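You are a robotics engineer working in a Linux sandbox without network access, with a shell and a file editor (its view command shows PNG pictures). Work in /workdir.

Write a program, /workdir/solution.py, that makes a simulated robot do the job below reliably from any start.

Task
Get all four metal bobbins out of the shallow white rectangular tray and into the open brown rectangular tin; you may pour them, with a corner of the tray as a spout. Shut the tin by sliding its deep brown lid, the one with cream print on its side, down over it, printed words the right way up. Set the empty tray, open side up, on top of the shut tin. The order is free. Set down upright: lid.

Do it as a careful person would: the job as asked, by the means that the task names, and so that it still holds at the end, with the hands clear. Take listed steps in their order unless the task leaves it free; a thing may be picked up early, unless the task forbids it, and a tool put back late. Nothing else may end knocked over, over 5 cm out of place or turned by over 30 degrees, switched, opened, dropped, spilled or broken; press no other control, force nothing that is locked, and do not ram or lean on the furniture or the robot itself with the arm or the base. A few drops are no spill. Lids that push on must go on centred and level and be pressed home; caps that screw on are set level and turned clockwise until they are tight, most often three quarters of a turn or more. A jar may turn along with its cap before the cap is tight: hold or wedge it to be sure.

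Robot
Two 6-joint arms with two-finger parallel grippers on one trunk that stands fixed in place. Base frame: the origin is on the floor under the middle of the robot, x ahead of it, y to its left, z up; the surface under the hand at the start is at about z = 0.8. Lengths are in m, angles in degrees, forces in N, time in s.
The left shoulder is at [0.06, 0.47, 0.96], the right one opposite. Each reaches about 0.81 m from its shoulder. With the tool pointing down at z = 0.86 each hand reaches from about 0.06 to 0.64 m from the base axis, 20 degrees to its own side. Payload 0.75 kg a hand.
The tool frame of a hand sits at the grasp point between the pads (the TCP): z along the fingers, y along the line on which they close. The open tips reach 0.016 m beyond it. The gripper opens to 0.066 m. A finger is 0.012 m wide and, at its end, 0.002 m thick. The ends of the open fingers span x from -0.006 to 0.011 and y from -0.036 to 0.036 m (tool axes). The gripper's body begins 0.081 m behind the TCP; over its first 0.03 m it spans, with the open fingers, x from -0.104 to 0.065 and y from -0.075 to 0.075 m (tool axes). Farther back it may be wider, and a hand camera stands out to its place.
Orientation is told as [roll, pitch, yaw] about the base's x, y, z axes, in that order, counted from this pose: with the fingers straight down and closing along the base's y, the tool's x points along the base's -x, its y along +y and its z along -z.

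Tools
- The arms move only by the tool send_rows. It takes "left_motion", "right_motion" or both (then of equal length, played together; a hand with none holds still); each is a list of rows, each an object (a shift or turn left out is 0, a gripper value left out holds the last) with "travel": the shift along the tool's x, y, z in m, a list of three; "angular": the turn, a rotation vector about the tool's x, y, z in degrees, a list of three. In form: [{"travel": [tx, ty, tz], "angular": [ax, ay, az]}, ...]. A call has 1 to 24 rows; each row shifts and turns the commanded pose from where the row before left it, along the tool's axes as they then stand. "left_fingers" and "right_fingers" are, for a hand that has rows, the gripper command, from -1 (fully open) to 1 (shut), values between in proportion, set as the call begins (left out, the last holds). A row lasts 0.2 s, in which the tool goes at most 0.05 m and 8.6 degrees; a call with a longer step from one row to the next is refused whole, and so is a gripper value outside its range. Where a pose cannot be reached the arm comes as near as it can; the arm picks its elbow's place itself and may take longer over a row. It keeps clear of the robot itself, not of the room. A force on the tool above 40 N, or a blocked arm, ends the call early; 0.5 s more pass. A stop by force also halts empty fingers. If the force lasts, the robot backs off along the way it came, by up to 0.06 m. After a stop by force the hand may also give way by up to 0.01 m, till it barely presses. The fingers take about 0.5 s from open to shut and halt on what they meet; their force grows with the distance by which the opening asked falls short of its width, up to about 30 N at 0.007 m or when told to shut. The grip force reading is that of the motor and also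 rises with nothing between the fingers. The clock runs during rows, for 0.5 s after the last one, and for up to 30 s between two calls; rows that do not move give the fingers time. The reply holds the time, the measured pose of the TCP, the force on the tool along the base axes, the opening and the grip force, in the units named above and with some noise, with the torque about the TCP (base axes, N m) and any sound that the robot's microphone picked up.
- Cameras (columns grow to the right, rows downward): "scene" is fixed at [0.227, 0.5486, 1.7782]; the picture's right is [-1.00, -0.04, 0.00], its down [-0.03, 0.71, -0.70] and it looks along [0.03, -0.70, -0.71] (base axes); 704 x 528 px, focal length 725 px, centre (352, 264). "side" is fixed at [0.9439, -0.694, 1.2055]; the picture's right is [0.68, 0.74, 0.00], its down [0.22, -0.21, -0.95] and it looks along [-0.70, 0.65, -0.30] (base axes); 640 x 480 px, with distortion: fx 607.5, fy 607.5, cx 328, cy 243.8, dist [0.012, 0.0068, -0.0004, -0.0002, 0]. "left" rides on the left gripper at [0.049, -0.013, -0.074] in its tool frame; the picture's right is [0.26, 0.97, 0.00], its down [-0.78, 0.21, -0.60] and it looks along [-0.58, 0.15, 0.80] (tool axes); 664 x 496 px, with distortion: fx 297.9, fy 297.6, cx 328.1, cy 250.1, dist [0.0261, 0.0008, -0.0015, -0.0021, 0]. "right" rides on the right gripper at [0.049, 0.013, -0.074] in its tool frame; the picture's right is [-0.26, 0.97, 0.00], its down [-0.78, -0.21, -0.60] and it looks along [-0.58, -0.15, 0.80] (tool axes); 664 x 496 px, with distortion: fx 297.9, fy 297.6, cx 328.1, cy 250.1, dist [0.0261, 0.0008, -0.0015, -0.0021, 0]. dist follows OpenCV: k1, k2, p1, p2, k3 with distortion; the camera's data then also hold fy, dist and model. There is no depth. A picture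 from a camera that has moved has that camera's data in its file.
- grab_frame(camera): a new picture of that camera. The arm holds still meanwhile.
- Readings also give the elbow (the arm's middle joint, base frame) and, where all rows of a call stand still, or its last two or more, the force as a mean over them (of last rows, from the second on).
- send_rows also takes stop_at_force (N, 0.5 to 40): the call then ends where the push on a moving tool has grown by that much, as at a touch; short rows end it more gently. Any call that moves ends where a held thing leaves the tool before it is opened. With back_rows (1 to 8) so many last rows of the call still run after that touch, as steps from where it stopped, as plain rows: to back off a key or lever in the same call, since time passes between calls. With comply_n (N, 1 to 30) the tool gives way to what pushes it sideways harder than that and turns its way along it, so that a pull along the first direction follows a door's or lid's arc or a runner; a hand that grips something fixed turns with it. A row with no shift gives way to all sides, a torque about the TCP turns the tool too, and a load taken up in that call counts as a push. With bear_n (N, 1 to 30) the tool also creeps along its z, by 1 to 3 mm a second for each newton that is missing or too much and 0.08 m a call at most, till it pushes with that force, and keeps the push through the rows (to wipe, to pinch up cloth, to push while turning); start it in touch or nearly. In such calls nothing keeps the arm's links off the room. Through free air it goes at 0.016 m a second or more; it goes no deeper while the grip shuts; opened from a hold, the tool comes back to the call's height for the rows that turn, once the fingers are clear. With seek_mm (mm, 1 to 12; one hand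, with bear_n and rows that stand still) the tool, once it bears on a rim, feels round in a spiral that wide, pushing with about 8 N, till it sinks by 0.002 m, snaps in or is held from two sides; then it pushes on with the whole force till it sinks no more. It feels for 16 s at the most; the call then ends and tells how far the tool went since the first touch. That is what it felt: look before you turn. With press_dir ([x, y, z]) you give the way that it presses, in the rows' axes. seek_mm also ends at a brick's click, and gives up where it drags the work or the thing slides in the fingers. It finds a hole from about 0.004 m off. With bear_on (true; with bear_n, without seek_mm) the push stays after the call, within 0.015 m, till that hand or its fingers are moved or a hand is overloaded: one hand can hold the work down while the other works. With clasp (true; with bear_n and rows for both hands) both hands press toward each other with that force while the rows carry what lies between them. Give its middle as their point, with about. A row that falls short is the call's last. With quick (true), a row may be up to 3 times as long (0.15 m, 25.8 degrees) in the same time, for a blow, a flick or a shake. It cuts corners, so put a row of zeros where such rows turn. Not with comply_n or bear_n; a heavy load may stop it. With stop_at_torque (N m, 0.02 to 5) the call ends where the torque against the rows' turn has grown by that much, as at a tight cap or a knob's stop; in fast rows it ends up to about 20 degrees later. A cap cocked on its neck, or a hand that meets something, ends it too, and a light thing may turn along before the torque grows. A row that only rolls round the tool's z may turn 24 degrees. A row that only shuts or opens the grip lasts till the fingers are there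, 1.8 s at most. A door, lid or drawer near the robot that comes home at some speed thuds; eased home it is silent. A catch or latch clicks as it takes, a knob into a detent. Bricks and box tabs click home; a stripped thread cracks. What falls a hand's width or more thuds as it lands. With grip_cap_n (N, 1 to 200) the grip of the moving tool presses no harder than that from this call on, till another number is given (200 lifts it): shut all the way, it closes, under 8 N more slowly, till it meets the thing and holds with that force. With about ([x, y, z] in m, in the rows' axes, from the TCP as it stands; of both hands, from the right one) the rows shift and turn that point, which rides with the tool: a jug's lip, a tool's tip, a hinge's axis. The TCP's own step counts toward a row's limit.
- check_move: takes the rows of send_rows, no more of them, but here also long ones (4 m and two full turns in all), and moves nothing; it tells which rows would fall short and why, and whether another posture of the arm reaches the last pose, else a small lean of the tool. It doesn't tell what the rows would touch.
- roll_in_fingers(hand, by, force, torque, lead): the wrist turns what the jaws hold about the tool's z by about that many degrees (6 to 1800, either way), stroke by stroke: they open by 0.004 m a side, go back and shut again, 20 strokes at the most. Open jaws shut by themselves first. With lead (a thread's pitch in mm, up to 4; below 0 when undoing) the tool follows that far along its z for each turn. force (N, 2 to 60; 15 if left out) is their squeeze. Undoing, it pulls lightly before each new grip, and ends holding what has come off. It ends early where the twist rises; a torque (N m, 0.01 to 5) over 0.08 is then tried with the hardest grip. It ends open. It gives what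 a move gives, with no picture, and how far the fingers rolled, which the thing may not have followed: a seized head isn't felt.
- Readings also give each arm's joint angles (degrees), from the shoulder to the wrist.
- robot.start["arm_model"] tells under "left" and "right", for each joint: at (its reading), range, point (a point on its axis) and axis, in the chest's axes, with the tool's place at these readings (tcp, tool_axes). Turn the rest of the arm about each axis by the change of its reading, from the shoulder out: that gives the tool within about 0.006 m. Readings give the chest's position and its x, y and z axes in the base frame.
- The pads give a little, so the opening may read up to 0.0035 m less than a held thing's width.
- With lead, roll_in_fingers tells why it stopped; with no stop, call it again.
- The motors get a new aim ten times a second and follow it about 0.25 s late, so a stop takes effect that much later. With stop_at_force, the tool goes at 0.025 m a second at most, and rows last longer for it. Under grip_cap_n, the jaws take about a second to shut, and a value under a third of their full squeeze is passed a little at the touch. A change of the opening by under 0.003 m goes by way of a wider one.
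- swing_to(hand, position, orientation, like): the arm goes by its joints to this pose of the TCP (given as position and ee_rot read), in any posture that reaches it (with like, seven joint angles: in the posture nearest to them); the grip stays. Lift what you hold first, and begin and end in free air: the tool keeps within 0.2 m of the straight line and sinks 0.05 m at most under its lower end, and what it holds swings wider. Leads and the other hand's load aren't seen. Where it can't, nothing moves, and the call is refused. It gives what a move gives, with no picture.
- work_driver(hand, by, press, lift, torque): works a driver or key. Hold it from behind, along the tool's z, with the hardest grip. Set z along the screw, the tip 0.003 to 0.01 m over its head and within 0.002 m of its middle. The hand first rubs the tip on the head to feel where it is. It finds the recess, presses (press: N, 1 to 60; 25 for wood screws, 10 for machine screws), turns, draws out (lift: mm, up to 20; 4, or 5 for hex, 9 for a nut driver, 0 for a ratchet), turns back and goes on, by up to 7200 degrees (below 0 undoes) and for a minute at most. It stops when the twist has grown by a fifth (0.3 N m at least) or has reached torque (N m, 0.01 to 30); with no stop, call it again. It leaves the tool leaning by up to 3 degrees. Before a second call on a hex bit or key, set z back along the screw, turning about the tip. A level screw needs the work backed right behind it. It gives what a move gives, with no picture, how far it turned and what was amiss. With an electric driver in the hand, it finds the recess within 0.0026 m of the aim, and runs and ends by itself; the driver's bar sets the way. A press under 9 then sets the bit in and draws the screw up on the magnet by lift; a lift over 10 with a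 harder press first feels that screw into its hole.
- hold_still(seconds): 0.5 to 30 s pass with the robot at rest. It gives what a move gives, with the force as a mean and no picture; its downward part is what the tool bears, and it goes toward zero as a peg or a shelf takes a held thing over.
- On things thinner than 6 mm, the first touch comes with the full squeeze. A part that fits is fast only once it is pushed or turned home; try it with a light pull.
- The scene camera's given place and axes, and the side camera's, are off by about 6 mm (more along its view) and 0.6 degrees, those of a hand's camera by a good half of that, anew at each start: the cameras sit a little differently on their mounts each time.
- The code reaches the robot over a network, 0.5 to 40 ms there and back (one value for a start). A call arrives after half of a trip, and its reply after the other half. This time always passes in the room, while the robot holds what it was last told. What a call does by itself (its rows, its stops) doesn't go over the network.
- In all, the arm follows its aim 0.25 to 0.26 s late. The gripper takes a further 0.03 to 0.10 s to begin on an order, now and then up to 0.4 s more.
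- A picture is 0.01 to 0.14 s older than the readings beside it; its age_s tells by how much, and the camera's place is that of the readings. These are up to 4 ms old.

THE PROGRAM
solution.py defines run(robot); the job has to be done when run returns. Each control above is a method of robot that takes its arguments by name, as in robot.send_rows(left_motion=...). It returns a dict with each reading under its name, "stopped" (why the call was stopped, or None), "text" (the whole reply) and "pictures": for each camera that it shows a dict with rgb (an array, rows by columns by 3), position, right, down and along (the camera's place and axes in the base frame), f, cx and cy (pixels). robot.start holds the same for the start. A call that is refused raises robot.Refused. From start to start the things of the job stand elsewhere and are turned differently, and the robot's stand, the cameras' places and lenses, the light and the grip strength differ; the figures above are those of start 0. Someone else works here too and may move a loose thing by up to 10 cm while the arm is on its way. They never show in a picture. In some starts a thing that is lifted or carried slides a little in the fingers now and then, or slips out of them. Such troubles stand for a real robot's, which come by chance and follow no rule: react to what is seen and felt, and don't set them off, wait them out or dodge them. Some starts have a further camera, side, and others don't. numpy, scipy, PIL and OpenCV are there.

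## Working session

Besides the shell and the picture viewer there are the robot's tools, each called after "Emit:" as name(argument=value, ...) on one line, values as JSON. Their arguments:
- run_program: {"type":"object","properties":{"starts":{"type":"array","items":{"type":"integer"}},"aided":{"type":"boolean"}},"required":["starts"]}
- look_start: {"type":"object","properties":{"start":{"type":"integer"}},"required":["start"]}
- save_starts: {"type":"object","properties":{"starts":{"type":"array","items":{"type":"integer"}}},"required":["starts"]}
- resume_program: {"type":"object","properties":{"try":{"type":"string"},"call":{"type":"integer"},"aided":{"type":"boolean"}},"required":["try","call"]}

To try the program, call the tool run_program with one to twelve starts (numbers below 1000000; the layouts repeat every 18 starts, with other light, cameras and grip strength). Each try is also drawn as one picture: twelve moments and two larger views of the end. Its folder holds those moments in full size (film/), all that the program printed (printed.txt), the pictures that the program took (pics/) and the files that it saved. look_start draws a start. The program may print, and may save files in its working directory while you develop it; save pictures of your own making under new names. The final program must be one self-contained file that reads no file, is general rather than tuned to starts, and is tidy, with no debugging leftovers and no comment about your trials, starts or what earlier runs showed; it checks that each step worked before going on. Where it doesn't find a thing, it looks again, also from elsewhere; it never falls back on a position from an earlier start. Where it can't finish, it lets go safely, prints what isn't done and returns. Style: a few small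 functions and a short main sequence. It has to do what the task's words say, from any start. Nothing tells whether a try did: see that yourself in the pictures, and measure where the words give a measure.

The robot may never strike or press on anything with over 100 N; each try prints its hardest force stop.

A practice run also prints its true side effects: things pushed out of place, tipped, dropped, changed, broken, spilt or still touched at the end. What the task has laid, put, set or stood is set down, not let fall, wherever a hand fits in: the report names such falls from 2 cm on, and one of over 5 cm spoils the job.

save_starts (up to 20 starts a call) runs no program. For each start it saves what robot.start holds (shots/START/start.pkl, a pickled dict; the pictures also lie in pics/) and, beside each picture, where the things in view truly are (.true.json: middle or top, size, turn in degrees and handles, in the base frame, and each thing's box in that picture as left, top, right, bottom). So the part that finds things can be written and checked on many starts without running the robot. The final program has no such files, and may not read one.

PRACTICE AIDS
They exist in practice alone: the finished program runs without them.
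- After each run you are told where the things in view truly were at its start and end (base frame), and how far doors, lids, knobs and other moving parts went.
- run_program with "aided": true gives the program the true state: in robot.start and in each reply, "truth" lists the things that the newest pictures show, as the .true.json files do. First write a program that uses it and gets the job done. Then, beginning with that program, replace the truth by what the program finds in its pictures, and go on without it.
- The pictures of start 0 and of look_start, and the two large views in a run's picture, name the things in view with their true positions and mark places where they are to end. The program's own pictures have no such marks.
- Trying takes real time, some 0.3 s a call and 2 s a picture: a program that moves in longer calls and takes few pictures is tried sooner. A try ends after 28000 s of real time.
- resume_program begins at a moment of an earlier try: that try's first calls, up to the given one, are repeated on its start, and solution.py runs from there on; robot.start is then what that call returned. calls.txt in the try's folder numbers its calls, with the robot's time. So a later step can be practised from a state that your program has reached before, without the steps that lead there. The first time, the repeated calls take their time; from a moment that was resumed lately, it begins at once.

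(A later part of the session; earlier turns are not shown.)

```bash
cd /workdir && wc -l src/* && cat src/[a-d]_*.py
```

```text
   87 src/a_geom.py
  212 src/b_arm.py
  263 src/c_vision.py
  173 src/d_world.py
  254 src/e_cell.py
  360 src/f_steps.py
 1349 total
"""Puts four bobbins from a tray into a tin, shuts the tin with its lid and stands the tray on top.

The things are found by fitting their outlines to the hand cameras' pictures, which also shows how far
the arms and cameras are from where they are read. Each step is checked and tried anew after a mishap.
"""
import contextlib
import copy
import itertools
from types import SimpleNamespace

import cv2
import numpy as np
from scipy.spatial.transform import Rotation as Rot

TABLE = 0.8
UP = np.array([0., 0, 1])


# ---------------------------------------------------------------- poses

def pose(p=(0, 0, 0), turn=(0, 0, 0)):
    """4x4 pose from a place and a rotation vector in degrees."""
    T = np.eye(4)
    T[:3, :3] = cv2.Rodrigues(np.radians(np.array(turn, float)))[0]
    T[:3, 3] = p
    return T


def spin(angle):
    return pose(turn=(0, 0, angle))


def nudge(six):
    return pose(six[:3], six[3:])


def unit(vectors):
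    return vectors / (np.linalg.norm(vectors, axis=-1, keepdims=True) + 1e-12)


def inv(T):
    U = np.eye(4)
    U[:3, :3] = T[:3, :3].T
    U[:3, 3] = -T[:3, :3].T @ T[:3, 3]
    return U


def apply(T, points):
    return np.asarray(points) @ T[:3, :3].T + T[:3, 3]


def twist(T):
    """Place and rotation vector (degrees) of a pose, as six numbers."""
    return np.r_[T[:3, 3], Rot.from_matrix(T[:3, :3]).as_rotvec(degrees=True)]


def shifted(T, by):
    return pose(by) @ T


def bearing(way):
    return np.degrees(np.arctan2(way[1], way[0]))


def heading(T):
    return bearing(T[:, 0])


def wrap(angle, period=360):
    return (angle + period / 2) % period - period / 2


def apart(a, b):
    """Distance between two places as seen from above."""
    return np.hypot(a[0] - b[0], a[1] - b[1])


def grid(xs, ys, z):
    return np.stack(np.meshgrid(xs, ys, [z], indexing='ij'), -1)[:, :, 0]


def ring(length, width, radius, z):
    """Points around a rounded rectangle."""
    angles = np.radians([90 * corner + part for corner in range(4) for part in (1, 30, 60, 89)])
    ways = np.c_[np.cos(angles), np.sin(angles), 0 * angles]
    points = np.sign(ways) * (np.array([length, width, 0]) / 2 - radius) + radius * ways + z * UP
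    return np.linspace(points, np.roll(points, 1, 0), 4, endpoint=False).reshape(-1, 3)


# ---------------------------------------------------------------- arms

JOINTS = [0, 1, 3, 4, 5, 6]
FLIP = np.diag([-1., 1, -1, 1])
OPEN, EMPTY = .066, .001  # the widest opening, and one below which nothing is held
PINCH = np.array([.0025, 0, .015])  # where the fingertips meet, in the tool frame
FRICTION = 11  # the most that the joints' friction shows as an upward force
# How far a joint's aim leads it while it turns up, and down, and the most that is ever asked.
LEAD_UP = np.array([.08, .15, .15, 0, 0, .15])
LEAD_DOWN = np.array([-.08, -1, 0, -.1, -.1, -.15])
LEAD_MOST = np.array([.7, 3, 2.2, 1.2, 1.5, 1])


class Trouble(Exception):
    """A step did not work out."""


class OutOfReach(Trouble):
    """No arm can do what a step needs."""


def pinching(place, yaw, lean=(0, 0, 0)):
    """Tool pose with the fingertips at a place: pointing down, turned by yaw, then leant."""
    return pose(place, lean) @ spin(yaw) @ FLIP @ pose(-PINCH)


class Chain:
    """Kinematics of one arm; angles are in degrees."""

    def __init__(self, start, hand):
        model = start['arm_model'][hand]
        chest = pose(start['chest position'])
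        chest[:3, :3] = np.array(start['chest axes']).T
        self.zero = np.array(model['at'])[JOINTS]
        self.limits = np.array(model['range'])[JOINTS]
        self.points = apply(chest, model['point'])[JOINTS]
        axes = np.array(model['axis'])[JOINTS] @ chest[:3, :3].T
        self.axes = axes / np.linalg.norm(axes, axis=1)[:, None]
        self.tool = pose(apply(chest, model['tcp']))
        self.tool[:3, :3] = Rot.from_matrix(chest[:3, :3] @ np.array(model['tool_axes']).T).as_matrix()

    def links(self, q):
        """Tool pose, and the point and axis of each joint."""
        T, points, axes = np.eye(4), [], []
        for point, axis, angle in zip(self.points, self.axes, q - self.zero):
            points.append(apply(T, point))
            axes.append(T[:3, :3] @ axis)
            turn = pose(turn=axis * angle)
            turn[:3, 3] = point - turn[:3, :3] @ point
            T = T @ turn
        return T @ self.tool, np.array(points), np.array(axes)

    def forward(self, q):
        return self.links(q)[0]

    def inverse(self, goal, q):
        """Joint angles near q that give this tool pose, or None."""
        for _ in range(25):
            T, points, axes = self.links(q)
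            miss = np.r_[goal[:3, 3] - T[:3, 3], cv2.Rodrigues(goal[:3, :3] @ T[:3, :3].T)[0][:, 0]]
            if np.abs(miss).max() < 2e-5:
                return q
            J = np.c_[np.cross(axes, T[:3, 3] - points), axes].T
            step = np.degrees(np.linalg.solve(J.T @ J + 1e-7 * np.eye(6), J.T @ miss))
            q = q + step / max(1, np.abs(step).max() / 25)
        return None


class Arm:
    """One arm, moved by true tool poses; the world knows its errors."""

    def __init__(self, robot, world, hand):
        self.robot, self.world, self.hand = robot, world, hand
        self.chain = Chain(robot.start, hand)
        self.shoulder = self.chain.points[1]
        self.side = 1 if hand == 'left' else -1
        self.read(robot.start)
        self.aim = self.q
        self.opening = OPEN   # as last ordered
        self.load = None      # the thing in the fingers
        self.held = None      # its pose in the tool frame
        self.source = None    # and where it stood
        self.calibrated = False

    def read(self, reply):
        T = pose(reply[self.hand + '_position'])
        T[:3, :3] = Rot.from_euler('xyz', reply[self.hand + '_ee_rot'], degrees=True).as_matrix() @ FLIP[:3, :3]
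        angles = np.array(reply[self.hand + '_joint angles'])[JOINTS]
        finer = self.chain.inverse(T, angles)
        self.q = angles if finer is None else finer
        self.width, self.push = reply[self.hand + '_width'], reply[self.hand + '_ft_force'][2]

    def pose(self, q=None):
        """True pose of the tool, now or at other joint readings."""
        q = self.q if q is None else q
        return self.chain.forward(q + self.world.joint_errors(self, q))

    def outward(self, place):
        return unit((place - self.shoulder) * [1, 1, 0])

    def wrist(self, T):
        """Where the wrist is from the shoulder, with the tool at this pose."""
        return apply(T, [0, 0, -.2]) - self.shoulder

    def solve(self, goal, spare=0):
        """Joint readings that put the tool at the goal, with so many degrees to spare, or None."""
        if np.linalg.norm(self.wrist(goal)) > .602 - spare / 1000:
            return None
        waist = bearing(self.wrist(goal))
        q = self.chain.inverse(goal, np.array([waist, 20, 75, 0, 90, wrap(waist - heading(goal @ FLIP))]))
        if q is None:
            return None
        q[5] = wrap(q[5])
        q = q - self.world.joint_errors(self, q)
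        low, high = self.chain.limits.T
        return q if q[2] > 18 and abs(q[3]) < 80 and np.all((q > low + 3 + spare) & (q < high - 3 - spare)) else None

    def need(self, goal):
        q = self.solve(goal)
        if q is None:
            raise OutOfReach(f'the {self.hand} arm does not reach')
        return q

    def command(self, rows, opening):
        """Plays rows; the fingers go to the opening meanwhile, unless that is None."""
        order = {self.hand + '_motion': rows}
        if opening not in (None, self.opening):
            order[self.hand + '_fingers'], self.opening = 1 - 2 * opening / OPEN, opening
        reply = self.robot.send_rows(**order)
        self.read(reply)
        if reply['stopped'] or 'out of reach' in reply['text']:
            self.aim = self.q
            raise Trouble(reply['stopped'] or f'the {self.hand} arm fell short')

    def rows(self, first, last, pace):
        """Rows that turn the joints evenly from one aim to another, by at most `pace` metres each."""
        change = twist(inv(self.chain.forward(first)) @ self.chain.forward(last))
        least = max(np.linalg.norm(change[:3]) / pace, np.abs(last - first).max() / (pace * 180))
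        for count in itertools.count(int(least) + 1):
            path = [self.chain.forward(q) for q in np.linspace(first, last, count + 1)]
            steps = np.array([twist(inv(a) @ b) for a, b in zip(path, path[1:])])
            if np.all(np.linalg.norm(steps.reshape(-1, 2, 3), axis=2) < [.049, 8.4]):
                return [{'travel': step[:3].tolist(), 'angular': step[3:].tolist()} for step in steps]

    def send(self, aims, pace, opening=None):
        rows = [row for first, last in zip([self.aim] + aims, aims) for row in self.rows(first, last, pace)]
        for first in range(0, len(rows), 24):
            self.command(rows[first:first + 24], opening)
        self.aim = aims[-1]
        if self.load and self.width < EMPTY:
            raise Trouble(f'the {self.load.name} has slipped out')

    def travel(self, *goals, opening=None):
        angles = [self.need(goal) for goal in goals]
        aims = [q + np.where(q > before, LEAD_UP, LEAD_DOWN) for before, q in zip([self.q] + angles, angles)]
        self.send(aims, .025 if self.load else .04, opening)

    def creep(self, goal):
        """Goes to a near pose, making up for the joints' friction."""
        q = self.need(goal)
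        lead = np.clip(self.aim - self.q, -LEAD_MOST, LEAD_MOST)
        lead = np.where(q - self.q > LEAD_MOST / 10, np.maximum(lead, LEAD_UP), lead)
        lead = np.where(self.q - q > LEAD_MOST / 10, np.minimum(lead, LEAD_DOWN), lead)
        self.send([q + lead], .008)

    def glide(self, goals):
        """Follows near poses closely; gives up where more than the joints' friction holds the tool back."""
        for count, goal in enumerate(goals):
            sinking = count and goal[2, 3] < self.pose()[2, 3]
            for again in (False, True):
                self.creep(goal)
                if not sinking or self.pose()[2, 3] - goal[2, 3] < .007:
                    break
                if again or self.push > FRICTION:
                    raise Trouble(f'the {self.hand} hand met something')

    def approach(self, goal, way, distance, opening=None):
        """Comes to the goal from so far along this way."""
        self.travel(shifted(goal, way * distance), opening=opening)
        self.glide([shifted(goal, way * part) for part in (.07, .052, .036, .022, .01, 0) if part < distance - .008])

    def settle(self, goal):
        """Creeps on where friction has left the fingertips short of the goal."""
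        miss = apply(self.pose(), PINCH) - apply(goal, PINCH)
        if np.linalg.norm(miss[:2]) > .003 or miss[2] > .004:
            self.creep(goal)

    def drag(self, goals):
        """Feels down for a surface at the first pose, then bears on it along the others."""
        self.approach(shifted(goals[0], UP * .005), UP, .05)
        free = self.push
        for height in np.arange(.002, -.009, -.002):
            if self.push < free + 9:
                self.creep(shifted(goals[0], UP * height))
        surface = self.pose()[2, 3] - goals[0][2, 3]
        for goal in goals[1:]:
            above = self.pose()[2, 3] - goal[2, 3]
            self.creep(shifted(goal, UP * (above if self.push > free + 10 else min(above, surface - .0015))))

    def withdraw(self, way, distance):
        start = self.pose()
        while self.solve(shifted(start, way * distance)) is None and way @ self.outward(start[:3, 3]) > -1:
            way = way - .2 * self.outward(start[:3, 3])
        self.glide([shifted(start, way * part) for part in (.006, .018, .035) if part < distance])
        self.travel(shifted(start, way * distance))

    def grip(self, opening):
        """Moves the fingers, which works even where the arm stays short of its aim."""
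        with contextlib.suppress(Trouble):
            self.command([{}, {}], opening)


# ---------------------------------------------------------------- pictures

# Weights on log(r, g, b) that make a thing stand out: from the table, and else from other things.
BROWN = np.float32([[2, -2.6, .2], [-.5, 0, 0]])
WHITE = np.float32([[-1, 0, 1.3]])
DARK = np.float32([[-.35, -.35, -.1]])
SIDES = np.array([[1., 0, 0], [0, 1, 0], [-1, 0, 0], [0, -1, 0]])
WALL, FLOOR = .003, .004
EDGE_ON, MIRROR = -.04, .36  # a glossy wall seen between these cosines mirrors the table


class Box:
    """A thing with a rounded rectangular outline; its frame is in the middle of its foot.

    Each of its lines is (inset, height, low, high): it shows while the cosine between its
    side's normal and the line of sight lies between low and high.
    """

    def __init__(self, name, size, radius, tint, lines, hollow=False):
        self.name, self.size, self.radius = name, np.array(size), radius
        self.tint, self.lines, self.hollow = tint, lines, hollow
        self.rims = np.vstack([ring(size[0], size[1], radius, z) for z in (0, size[2])])
        self.sides = [(normal, normal * self.size / 2, np.cross(UP, normal),
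                       abs(np.cross(UP, normal) @ self.size) / 2 - radius - .001) for normal in SIDES]

    def gap(self, points):
        """Distance of points from the outline as seen from above, below zero inside."""
        beyond = np.abs(points[..., :2]) - self.size[:2] / 2 + self.radius
        return np.linalg.norm(np.maximum(beyond, 0), axis=-1) + np.minimum(beyond.max(-1), 0) - self.radius

    def clearance(self, points, inside=False):
        """Least distance of points from the walls, on their outer or inner side."""
        gaps = -self.gap(points) - WALL if inside else self.gap(points)
        return np.maximum(gaps, points[:, 2] - self.size[2]).min()

    def contour(self, eye):
        """Points and directions of the outline as seen from this place, and which of them surely show."""
        points, ways, sure = [], [], []
        for (normal, middle, way, half), (inset, z, low, high) in itertools.product(self.sides, self.lines):
            row = middle - inset * normal + z * UP + np.linspace(-half, half, int(half / .002) + 3)[:, None] * way
            facing = unit(eye - row) @ normal
            shows = (facing > low) & (facing < high)
            points.append(row[shows])
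            ways.append(np.tile(way, (shows.sum(), 1)))
            sure.append((facing[shows] < EDGE_ON) | (z < .02))
        for signs in itertools.product((1, -1), repeat=2) if self.size[2] > .03 else ():
            axis = np.r_[signs * (self.size[:2] / 2 - self.radius), 0]
            sight = unit(eye - axis - self.size / 2 * UP)
            facing = signs * sight[:2]
            if facing.prod() < 0 and facing.max() > MIRROR:
                normal = unit(np.cross(UP, sight))
< truncated lines 360-471 >
..., np.arange(len(pixels))
        best = np.maximum(np.argmax(merit * np.sqrt(jump) * np.exp(-.5 * (steps / reach) ** 2), 1), 1)
        before, peak, after = (jump[rows, best + k] for k in (-1, 0, 1))
        offsets = steps[best] + .25 * np.clip((before - after) / np.minimum(before - 2 * peak + after, -1e-6), -1, 1)
        weights = np.minimum(merit[rows, best], 1)
        return offsets, weights * (weights > .3), ~blind[:, blind.shape[1] // 2]

    def fit(self, shape, M, spread, reach, step=np.zeros(6), least=.55):
        """Fits the shape's outline to the edges, near the pose M with this covariance.

        The share tells how much of the outline in sight, taken as at least this part of it, lies on edges.
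        """
        prior = np.linalg.inv(spread)
        for reach in np.geomspace(reach, 2.5, 4).tolist() + [2.5]:
            T = M @ nudge(step)
            points, pixels, normals, sure = self.outline(T, shape)
            offsets, weights, in_sight = self.edges(pixels, normals, reach, shape.tint)
            seen = apply(T, points)
            pull = normals * self.focal
            pull = np.c_[pull, -np.sum(pull * seen[:, :2], 1) / seen[:, 2]] / seen[:, 2:] @ T[:3, :3]
            J = np.c_[pull, np.radians(np.cross(points, pull))]
            change, scale = np.zeros(6), max(reach / 4, .6)
            for slack in (3, 3, 1, 1, 1, 1):
                misses = offsets - J @ change
                trust = weights * np.where(sure, 1, .3) / (1 + (misses / scale / slack) ** 2) ** 2 / (2 * scale) ** 2
                information = J.T @ (trust[:, None] * J) + prior
                change = np.linalg.solve(information, J.T @ (trust * offsets) - prior @ step)
            step = step + change
        hits = (weights > 0) & (abs(misses) < .9)
        due = hits | sure
        return SimpleNamespace(step=step, spread=np.linalg.inv(information), strain=step @ prior @ step,
                               points=points[hits], share=hits.sum() / max(np.sum(due & in_sight), least * due.sum()))

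    def resembles(self, M, box):
        """Whether the top is white for the tray, brown and smooth for the lid, brown with edges for the tin.

        While the lid is in the hand, the tin cannot be mistaken for it and needs no edges.
        """
        pixels = self.pixels(M, grid(np.arange(-27, 28) * .002, np.arange(-10, 11) * .002, box.size[2]))
        level = np.log(sample(cv2.GaussianBlur(self.rgb, (0, 0), 1), pixels) + 12)
        level[sample(self.blind, pixels, 1) > 0] = np.nan
        red, green, blue = np.nanmedian(np.vstack([*level, np.zeros(3)]), 0)
        if box is TRAY:
            return abs(red - green) < .18 and abs(green - blue) < .3
        if self.arm and self.arm.load is LID:
            return red >= green
        bends = np.concatenate([abs(np.diff(level.mean(2), 2, axis)).ravel() for axis in (0, 1)])
        return red >= green and box.hollow in (None, np.nanpercentile(np.r_[bends, 0], 95) > .06)

    def scan(self, eye, box, level, xs, ys, yaws):
        """How well the box, standing at this level, matches the picture on a grid of places and yaws."""
        feet = grid(xs, ys, level).reshape(-1, 3)
        distance = np.linalg.norm(feet.mean(0) + box.size * UP - eye[:3, 3])
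        slopes = self.slopes(box.tint, max(1.3, .7 * (xs[1] - xs[0]) * self.focal[0] / distance))
        scores = np.zeros((len(feet), len(yaws)))
        for k, yaw in enumerate(yaws):
            turn = spin(yaw)
            for normal, middle, way, half in box.sides:
                middles = feet + apply(turn, middle)
                facing = unit(eye[:3, 3] - middles - box.size / 2 * UP) @ apply(turn, normal)
                middles[:, 2] += box.size[2] * ((facing < MIRROR) | (box is TRAY))
                first, last = (self.pixels(inv(eye), middles + apply(turn, way) * end) for end in (-half, half))
                along = unit(last - first)
                row = first[:, None] + (last - first)[:, None] * np.linspace(0, 1, 6)[:, None]
                found = sample(slopes, np.clip(row, -9, 9999))
                scores[:, k] += np.clip(found[..., 0] * along[:, 1:] - found[..., 1] * along[:, :1], -.1, .3).mean(1)
        return scores.reshape(len(xs), len(ys), len(yaws))

    def search(self, eye, box, level, low, high, count):
        """The likeliest places (x, y, yaw) of the box between two corners of the table."""
        xs, ys = (np.arange(a, b, .007) for a, b in zip(low, high))
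        yaws = np.arange(0, 180, 10)
        scores, places = self.scan(eye, box, level, xs, ys, yaws), []
        fine = np.linspace(-1, 1, 9)
        for _ in range(count):
            i, j, k = np.unravel_index(scores.argmax(), scores.shape)
            scores[max(i - 2, 0):i + 3, max(j - 2, 0):j + 3] = -1
            axes = xs[i] + .008 * fine, ys[j] + .008 * fine, yaws[k] + 9 * fine
            best = np.unravel_index(self.scan(eye, box, level, *axes).argmax(), (9, 9, 9))
            places.append(np.array([axis[n] for axis, n in zip(axes, best)]))
        return places

    def bobbins(self, eye, middle, radius, least=.5):
        """Feet of the bobbins that stand around this place, known by their rim and their hole."""
        steps = np.arange(-radius, radius, .0005)
        feet = middle + grid(steps, steps, 0)
        pixels = self.pixels(inv(eye), feet + BOBBIN.size * UP)
        level = cv2.GaussianBlur(np.log(sample(self.rgb, pixels) + 12), (0, 0), 1)
        slopes = np.stack(np.gradient(level, axis=(0, 1)), -1) * (sample(self.blind, pixels, 1) == 0)[..., None, None]
        scores = 0
        for angle in np.linspace(0, np.pi, 16, endpoint=False):
            way = np.array([np.cos(angle), np.sin(angle)])
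            edge = np.tanh((abs(slopes @ way) - abs(slopes @ [-way[1], way[0]])).mean(2) / .02)
            for (size, weight), sign in itertools.product(((21, .7), (6.2, .3)), (1, -1)):
                scores += np.roll(edge, np.rint(sign * size * way).astype(int), (0, 1)) * weight / 32
        scores = cv2.GaussianBlur(scores, (0, 0), 1)
        highest = cv2.dilate(scores, cv2.getStructuringElement(cv2.MORPH_ELLIPSE, (69, 69)))
        peaks = (scores > least) & (scores == highest)
        return list(feet[peaks][np.argsort(-scores[peaks])])


# ---------------------------------------------------------------- what is known

def spreads(mm, degrees):
    return np.r_[np.ones(3) * mm / 1000, np.ones(3) * degrees]


class World:
    """Kalman filter over the places of the things and the errors of the arms and cameras."""

    def __init__(self):
        doubts = {'play': [.06, .12, .15, .2, .2, .2]}
        for camera in ('scene', 'side'):
            doubts[camera] = spreads([6, 6, 12], .7)
        for hand in ('left', 'right'):
            doubts[hand + ' joints'] = [.6, .8, 1, 2, 1.5, 2, 1, 1]
            doubts[hand] = spreads([4, 4, 6], .35)
        for box in (TIN, LID, TRAY):
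            doubts[box.name] = [.03, .03, 15]
        ends = np.cumsum([len(doubt) for doubt in doubts.values()])
        self.slots = {name: np.arange(end - len(doubts[name]), end) for name, end in zip(doubts, ends)}
        self.doubts = np.concatenate(list(doubts.values()))
        self.x, self.P = np.zeros(ends[-1]), np.diag(self.doubts ** 2)
        self.levels = {}  # foot heights of the things that have been found

    def forget(self, name, value):
        slots = self.slots[name]
        self.x[slots], self.P[slots], self.P[:, slots] = value, 0, 0
        self.P[slots, slots] = self.doubts[slots] ** 2

    def put(self, box, place, level=TABLE):
        self.forget(box.name, place)
        self.levels = {other: self.levels[other] for other in self.others(box)} | {box: level}

    def others(self, box):
        return [other for other in self.levels if other.name != box.name]

    def pose(self, box, x=None):
        place = (self.x if x is None else x)[self.slots[box.name]]
        return pose((*place[:2], self.levels[box]), (0, 0, place[2]))

    def joint_errors(self, arm, q, x=None):
        """True less read joint angles: fixed offsets, and sag under the arm's weight."""
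        errors = (self.x if x is None else x)[self.slots[arm.hand + ' joints']]
        points = arm.chain.links(q)[1]
        levers = np.linalg.norm((points[4] - points[1:3])[:, :2], axis=1) / .3
        return errors[:6] + np.r_[0, errors[6:] * (levers - [1.5, 1]), 0, 0, 0]

    def mount(self, view, x=None):
        """Pose of a hand's camera in its tool frame."""
        error = (self.x if x is None else x)[self.slots[view.camera]]
        return inv(view.arm.chain.forward(view.angles)) @ view.given @ nudge(error)

    def eye(self, view, x=None):
        """True pose of the camera that took this view."""
        x = self.x if x is None else x
        if not view.arm:
            return view.given @ nudge(x[self.slots[view.camera]])
        q = view.angles + self.joint_errors(view.arm, view.angles, x) + x[self.slots['play']]
        return view.arm.chain.forward(q) @ self.mount(view, x)

    def measure(self, view, shape, model, names, reach, step=np.zeros(6), floor=spreads([.25, .25, .4], [.5, .5, .15])):
        """Fits a shape whose pose in the camera is model(x); the result can be given to absorb."""
        M, H = model(self.x), np.zeros((6, len(self.x)))
        for slot in np.concatenate([self.slots[name] for name in names]):
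            x = self.x.copy()
            x[slot] += self.doubts[slot] / 100
            H[:, slot] = twist(inv(M) @ model(x)) * 100 / self.doubts[slot]
        expected = H @ self.P @ H.T + np.diag(floor ** 2)
        fit = view.fit(shape, M, expected, reach, step)
        fit.gain, fit.expected = self.P @ H.T @ np.linalg.inv(expected), expected
        return fit

    def absorb(self, fit, bias=np.zeros(6)):
        """Takes in a fit that may be off by about this much, as when it follows the wrong edge of a rim."""
        prior, posterior = np.linalg.inv([fit.expected, fit.spread])
        discount = np.linalg.inv(np.eye(6) + (posterior - prior) * bias ** 2)
        spread = np.linalg.inv(prior + discount @ (posterior - prior))
        self.x = self.x + fit.gain @ spread @ discount @ posterior @ fit.step
        self.P = self.P - fit.gain @ (fit.expected - spread) @ fit.gain.T

    def measure_box(self, view, box, place=None):
        names = [box.name, view.camera] + (['play', view.camera + ' joints'] if view.arm else [])
        step = np.zeros(6)
        if place is not None:
            step = twist(inv(self.pose(box)) @ pose((*place[:2], self.levels[box]), (0, 0, place[2])))
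            step[5] = wrap(step[5], 180)
        reach = max(5, .005 * view.focal[0] / (self.eye(view)[2, 3] - self.levels[box] - box.size[2]))
        fit = self.measure(view, box, lambda x: inv(self.eye(view, x)) @ self.pose(box, x), names, reach, step)
        if not view.resembles(inv(self.eye(view)) @ self.pose(box) @ nudge(fit.step), box):
            fit.share /= 2
        return fit

    def calibrate(self, view, fingers):
        """Finds how a hand's camera sits from the fingers in its picture, if they show clearly."""
        steps = np.arange(-15, 16) * .0006
        shifts = np.stack(np.meshgrid(steps, steps, steps[::2] * 1.7), -1).reshape(-1, 1, 3)
        M = inv(self.mount(view))
        points, _, normals, _ = view.outline(M, fingers)
        slopes = sample(view.slopes(DARK, 2.5), view.pixels(M, points + shifts))
        shift = shifts[np.clip(-np.sum(slopes * normals, 2), 0, .4).mean(1).argmax(), 0]
        fit = self.measure(view, fingers, lambda x: inv(self.mount(view, x)), [view.camera], 4,
                           np.r_[shift, 0, 0, 0], spreads(.15, .2))
        if fit.share > .82:
            self.absorb(fit)
        return fit.share > .82

    def place(self, box):
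        return self.x[self.slots[box.name]].copy()

    def suppose(self, view, box, place, level):
        """The fit that the box would have at a new place."""
        trial = copy.copy(self)
        trial.x, trial.P = self.x.copy(), self.P.copy()
        trial.put(box, place, level)
        return trial.measure_box(view, box)

    def guesses(self, view, box, level, low, high, count):
        """Free places in the view that look like the box, with their fits, the best first."""
        taken = [self.place(other) for other in self.others(box) if abs(self.levels[other] - level) < .01]
        found = [(place, self.suppose(view, box, place, level))
                 for place in view.search(self.eye(view), box, level, low, high, count)
                 if all(apart(place, other) > .04 for other in taken)]
        return sorted(found, key=lambda guess: -merit(guess[1]))

    def likeliest(self, view, forms, level, near, radius):
        """Which of a box's forms the view shows best near a place; in doubt the first."""
        def match(form):
            guesses = self.guesses(view, form, level, near[:2] - radius, near[:2] + radius, 2)
            return max((merit(fit) for _, fit in guesses), default=0) + .1 * (form is forms[0])
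        return max(forms, key=match) if forms[1:] else forms[0]

    def discover(self, view, box, level, near, radius):
        """Where the view surely shows the box near a place, or None."""
        for place, fit in self.guesses(view, box, level, near[:2] - radius, near[:2] + radius, 2):
            expected = self.levels.get(box) == level and apart(place, self.place(box)) < .04
            if sound(fit) and min(sides_seen(fit)) > 0 and (expected or sum(sides_seen(fit)) > 2):
                place[2] = self.place(box)[2] + wrap(place[2] - self.place(box)[2], 180)
                return place
        return None

    def spot(self, view, box, near=None, radius=.13, level=None):
        """Looks for the box in a view, where it was and then around; tells whether it was seen."""
        level = level or self.levels.get(box, TABLE)
        known = self.levels.get(box) == level
        fit = self.measure_box(view, box) if known else None
        if not (known and sound(fit)):
            near = self.place(box) if near is None else near
            place = self.discover(view, box, level, near, radius) if radius else None
            if place is None:
                return False
            fit = self.measure_box(view, box, place) if known and apart(place, self.place(box)) < .04 else None
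            if fit is None or not sound(fit):
                self.put(box, place, level)
                fit = self.measure_box(view, box)
        self.absorb(fit, spreads([.8, .8, 3], [1, 1, .3]))
        return True


def merit(fit):
    return fit.share - fit.strain / 50


def sound(fit):
    return fit.share > .8 and fit.strain < 14


def sides_seen(fit):
    """How many of the long sides, and how many of the ends, lie on edges."""
    x, y = fit.points[:, :2].T
    return [sum(np.sum((abs(along) < half) & (sign * across > 0)) > 5 for sign in (1, -1))
            for along, across, half in ((x, y, .05), (y, x, .02))]
```

```bash
cd /workdir && cat src/e_cell.py
```

```text
# ---------------------------------------------------------------- looking and planning

AREA = np.array([[.15, -.62], [.66, .42]])  # the part of the table where things are sought
CRUISE = TABLE + .1                         # at this height a hand and its load pass over everything
LOW = TABLE + .03                           # and at this one over the bare table
OPENINGS = {'lid': OPEN, 'tray': .022, 'bobbin': .033}  # to take a thing
RELEASES = {'lid': OPEN, 'tray': .010, 'bobbin': .030}  # and to let it go
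BODY = grid(np.linspace(-.104, .065, 9), np.linspace(-.075, .075, 8), -.081).reshape(-1, 3)  # the gripper's face


def hand_points(opening):
    """Points on the fingers and on the gripper's body, in the tool frame."""
    depths = np.arange(0, 86, 4)
    outer = np.interp(depths, [0, 36, 56, 97], [2, 18, 26, 42])
    fingers = [[2.5 + x * min(3.75 + .36 * depth, 25), sign * (opening * 500 + y * thick), 16 - depth]
               for depth, thick in zip(depths, outer) for x in (-1, 0, 1) for y in (0, 1) for sign in (-1, 1)]
    return np.vstack([np.array(fingers) / 1000, BODY])


def bulk(arm, T):
    """Points on the hand and its load, with the tool at this pose."""
    load = [apply(arm.held, arm.load.rims)] if arm.load else []
    return apply(T, np.vstack([hand_points(arm.width if arm.load else OPEN), *load]))


def flying(arm, T, level):
    """The pose, raised or lowered so that the hand or its load reaches down to this level."""
    return shifted(T, UP * (level - bulk(arm, T)[:, 2].min()))


def aloft(arm, T):
    """The pose, raised as far as is needed to pass over everything."""
    return max(T, flying(arm, T, CRUISE), key=lambda T: T[2, 3])


def stretching(arm, T):
    """Cost of a nearly straight arm, whose friction reads as a large force."""
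    return (max(np.linalg.norm(arm.wrist(T)) - .53, 0) / .035) ** 2


def twisting(arm, T):
    """Cost of turning the wrist away from its middle and of stretching the arm."""
    return (wrap(heading(T @ FLIP) - bearing(arm.wrist(T))) / 120) ** 2 + stretching(arm, T)


def crowding(clearance):
    """Cost of passing things at this distance."""
    return max(.004 - clearance, 0) * 2000 + max(.012 - clearance, 0) * 50


def in_sight(arm, distance):
    """A place this far ahead of the tool that its camera sees past the fingers and their load."""
    if arm.load is not LID:
        return .022 - .2 * distance, 0, distance
    swung = np.clip(-3 * arm.held[0, 2], 0, 1)  # the lid's end toward the camera
    camera = np.array([.049, -.013 * arm.side, -.074])
    sight = np.array([-.186 - .16 * swung, -(.563 + .15 * swung) * arm.side, 1])
    return camera + sight * (distance - camera[2])


class Cell:
    """The robot with what it knows."""

    def __init__(self, robot):
        self.robot, self.world = robot, World()
        self.arms = [Arm(robot, self.world, hand) for hand in ('right', 'left')]
        self.overview = [View(camera, picture) for camera, picture in robot.start['pictures'].items()
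                         if camera in ('scene', 'side')]
        self.out = list(self.arms)  # the arms that are not parked
        self.surveyed = set()
        self.loose = 4              # bobbins that have not been put into the tin
        self.mishaps = 0            # since the last thing that went well

    def choose(self, options, what):
        """The cheapest option whose poses its arm reaches; after mishaps others get a chance too."""
        chance = np.random.default_rng(self.mishaps)
        for option in sorted(options, key=lambda option: option.cost + chance.random() * min(self.mishaps, 4) / 2):
            if all(option.arm.solve(T, 6) is not None for T in option.poses):
                return option
        raise OutOfReach(f'no arm reaches {what}')

    def holder(self, thing):
        return next((arm for arm in self.arms if arm.load is thing), None)

    def rise(self, arm, way=UP, level=CRUISE):
        missing = level - bulk(arm, arm.pose())[:, 2].min()
        if missing > 0:
            arm.withdraw(way, (missing + .005) / way[2])

    def skim(self, arm, goal):
        """Carries the load to a pose, low over the table, where a slip does no harm, till something is in the way."""
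        way = [arm.pose(q) for q in np.linspace(arm.q, arm.need(goal), 13)[1:-1]]
        low = list(itertools.takewhile(lambda T: arm.solve(T) is not None and self.clearance(bulk(arm, T)) > .025,
                                       [flying(arm, T, LOW) for T in way]))
        high = [flying(arm, T, CRUISE + .01) for T in way[len(low):]]
        if low:
            arm.travel(*low)
        self.rise(arm)
        arm.travel(*[T for T in high if arm.solve(T) is not None], goal)

    def unload(self, arm):
        """Notes that the load is no longer held, and where it was last; it has yet to be seen there."""
        T = arm.pose() @ arm.held
        if arm.load is not BOBBIN:
            self.world.forget(arm.load.name, (*apply(T, arm.load.size * UP / 2)[:2], bearing(T[:, 1]) - 90))
        arm.load = None

    def let_go(self, arm):
        top = apply(arm.pose() @ arm.held, arm.load.rims)[:, 2].max()
        arm.grip(RELEASES[arm.load.name])
        self.unload(arm)
        self.rise(arm, -arm.pose()[:3, 2], max(CRUISE, top + .015))

    def park(self, arm):
        if arm in self.out:
            self.rise(arm)
            arm.travel(pinching((.33, .42 * arm.side, 1.09), 0))
            self.out.remove(arm)

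    def use(self, arm):
        for other in self.arms:
            if other is not arm:
                self.park(other)
        self.out = [arm] if arm else []
        return arm

    def photo(self, camera, arm=None):
        return View(camera, self.robot.grab_frame(camera=camera)['pictures'][camera], arm)

    def look_over(self):
        """Takes new pictures with the fixed cameras, with the empty hands out of the way."""
        self.use(next((arm for arm in self.arms if arm.load), None))
        self.overview = [self.photo(view.camera) for view in self.overview]

    def look(self, arm):
        """A view from the arm's camera, with the fingers and their load blanked out."""
        view = self.photo(arm.hand, arm)
        fingers = Fingers(arm.width)
        self.world.forget('play', 0)
        if not arm.calibrated and arm.opening == OPEN:
            arm.calibrated = self.world.calibrate(view, fingers)
        M = inv(self.world.mount(view))
        for part in fingers.parts:
            view.cover(M, part)
        if arm.load:
            if arm.load is not BOBBIN:
                self.follow_load(view, M)
            view.cover(M @ arm.held, arm.load.rims, 4)
        return view

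    def follow_load(self, view, M):
        """Measures how the load has slid or turned between the fingertips."""
        arm = view.arm
        pinch = inv(arm.held) @ pose(PINCH - .005 * UP)
        slips = np.diag([.005, .0005, .006, 3 if arm.load is TRAY else .3, 6, .5]) / 100
        ways = np.array([twist(pinch @ nudge(slip) @ inv(pinch)) for slip in slips]) * 100
        view = view.coarse(2)
        fit = max((view.fit(arm.load, M @ arm.held, ways.T @ ways, 14, sunk * ways[2] + turned * ways[4], .25)
                   for sunk in (0, .8, 1.6) for turned in (0, -1.2, 1.2)), key=merit)
        if fit.share > .55:
            arm.held = arm.held @ nudge(fit.step)

    def top(self, box):
        return apply(self.world.pose(box), box.size * UP)

    def overlook(self, arms, target, height, turn=0, like=None):
        """Brings a camera over a target, with the tool turned like a given pose if it can, and gives its view."""
        options = []
        for arm, lean, yaw in itertools.product(arms, (0, 10, 20, 30, 40), range(-180, 180, 20)):
            outward = arm.outward(target)
            T = pinching(target, bearing(outward) + turn) if like is None else like
            T = pose(turn=np.cross(outward, UP) * lean) @ spin(yaw) @ T
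            T = aloft(arm, shifted(T, target - apply(T, in_sight(arm, height))))
            cost = lean / 10 + abs(yaw) / 30 + np.linalg.norm(target - arm.shoulder) + 4 * (arm not in self.out)
            options.append(SimpleNamespace(cost=cost + stretching(arm, T) / 2, arm=arm, poses=[T]))
        plan = self.choose(options, 'a place to look from')
        arm = self.use(plan.arm)
        arm.travel(plan.poses[0], opening=None if arm.load else OPEN)
        return self.look(arm)

    def hints(self, box):
        """Places and levels where the box may be: as last known, on another, as the fixed cameras suggest, all over."""
        last, level = self.world.place(box), self.world.levels.get(box, TABLE)
        if last.any():
            yield last, level
            yield from [(np.r_[self.top(other)[:2], last[2]], self.top(other)[2])
                        for other in self.world.others(box) if other is not TRAY]
            self.look_over()
        level = level if level < TABLE + .01 else TABLE
        guesses = [guess for view in self.overview for guess in self.world.guesses(view, box, level, *AREA, 5)[:2]]
        for place, fit in sorted(guesses, key=lambda guess: -guess[1].share):
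            yield place, level
        for y in (-.2, 0, .2, -.4):
            yield np.array([.38, y, 0]), level

    def seek(self, forms, place, level, radius=.13):
        """Gives a view of the first form near a place, or the second of two that agree on another form, or None."""
        target, sighted = np.r_[place[:2], level + forms[0].size[2]], {}
        for height, turn in ((.15, 0), (.2, 70), (.17, -30)):
            view = self.overlook(self.arms, target, height, like=pinching(target, wrap(place[2] + turn, 180)))
            box = self.world.likeliest(view, forms, level, place, radius)
            if view.arm.calibrated and self.world.spot(view, box, place, radius, level):
                if box is forms[0] or box in sighted and apart(sighted[box], self.world.place(box)) < .012:
                    return view
                sighted[box] = self.world.place(box)
        for box in sighted:
            self.world.levels.pop(box, None)
        return None

    def locate(self, box):
        """Finds the box; gives the view that shows it."""
        forms = LID_FORMS if box in LID_FORMS and self.world.place(box).any() else [box]
        for place, level in self.hints(box):
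            with contextlib.suppress(OutOfReach):
                if view := self.seek(forms, place, level):
                    if box not in self.world.levels:
                        raise Trouble(f'the {box.name} has turned over')
                    return view
        raise Trouble(f'the {box.name} is not to be found')

    def know(self, *boxes):
        for box in boxes:
            if box not in self.world.levels and not self.holder(box):
                self.locate(box)

    def survey(self, arm, *boxes):
        """Looks at each box from several sides, once, which also shows the errors of that arm."""
        for box in boxes:
            if (arm, box) not in self.surveyed:
                for height, turn in ((.2, -80), (.14, 80)):
                    self.watch(self.overlook([arm], self.top(box), height, turn), box)
                self.surveyed.add((arm, box))

    def watch(self, view, box):
        """Brings all known things up to date with a view; tells whether it shows the box."""
        return box in [other for other in sorted(self.world.levels, key=lambda other: other is not box)
                       if self.world.spot(view, other, radius=.13 if other is box else 0)]

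    def confirm(self, arm, box, like, height=.125):
        """Takes a last look at the box before the hand goes there; it must be where it was."""
        before = self.world.pose(box)
        if not self.watch(self.overlook([arm], self.top(box), height, like=like), box):
            self.locate(box)
            self.watch(self.overlook([arm], self.top(box), height + .02, like=like), box)
        change = twist(inv(before) @ self.world.pose(box))
        if np.linalg.norm(change[:3]) > .015 or abs(change[5]) > 8:
            raise Trouble(f'the {box.name} has been moved')

    def clearance(self, points, but=None, inside=None):
        """Least distance of points from the things on the table."""
        return min([1] + [box.clearance(apply(inv(self.world.pose(box)), points), box is inside)
                          for box in self.world.levels if box is not but])
```

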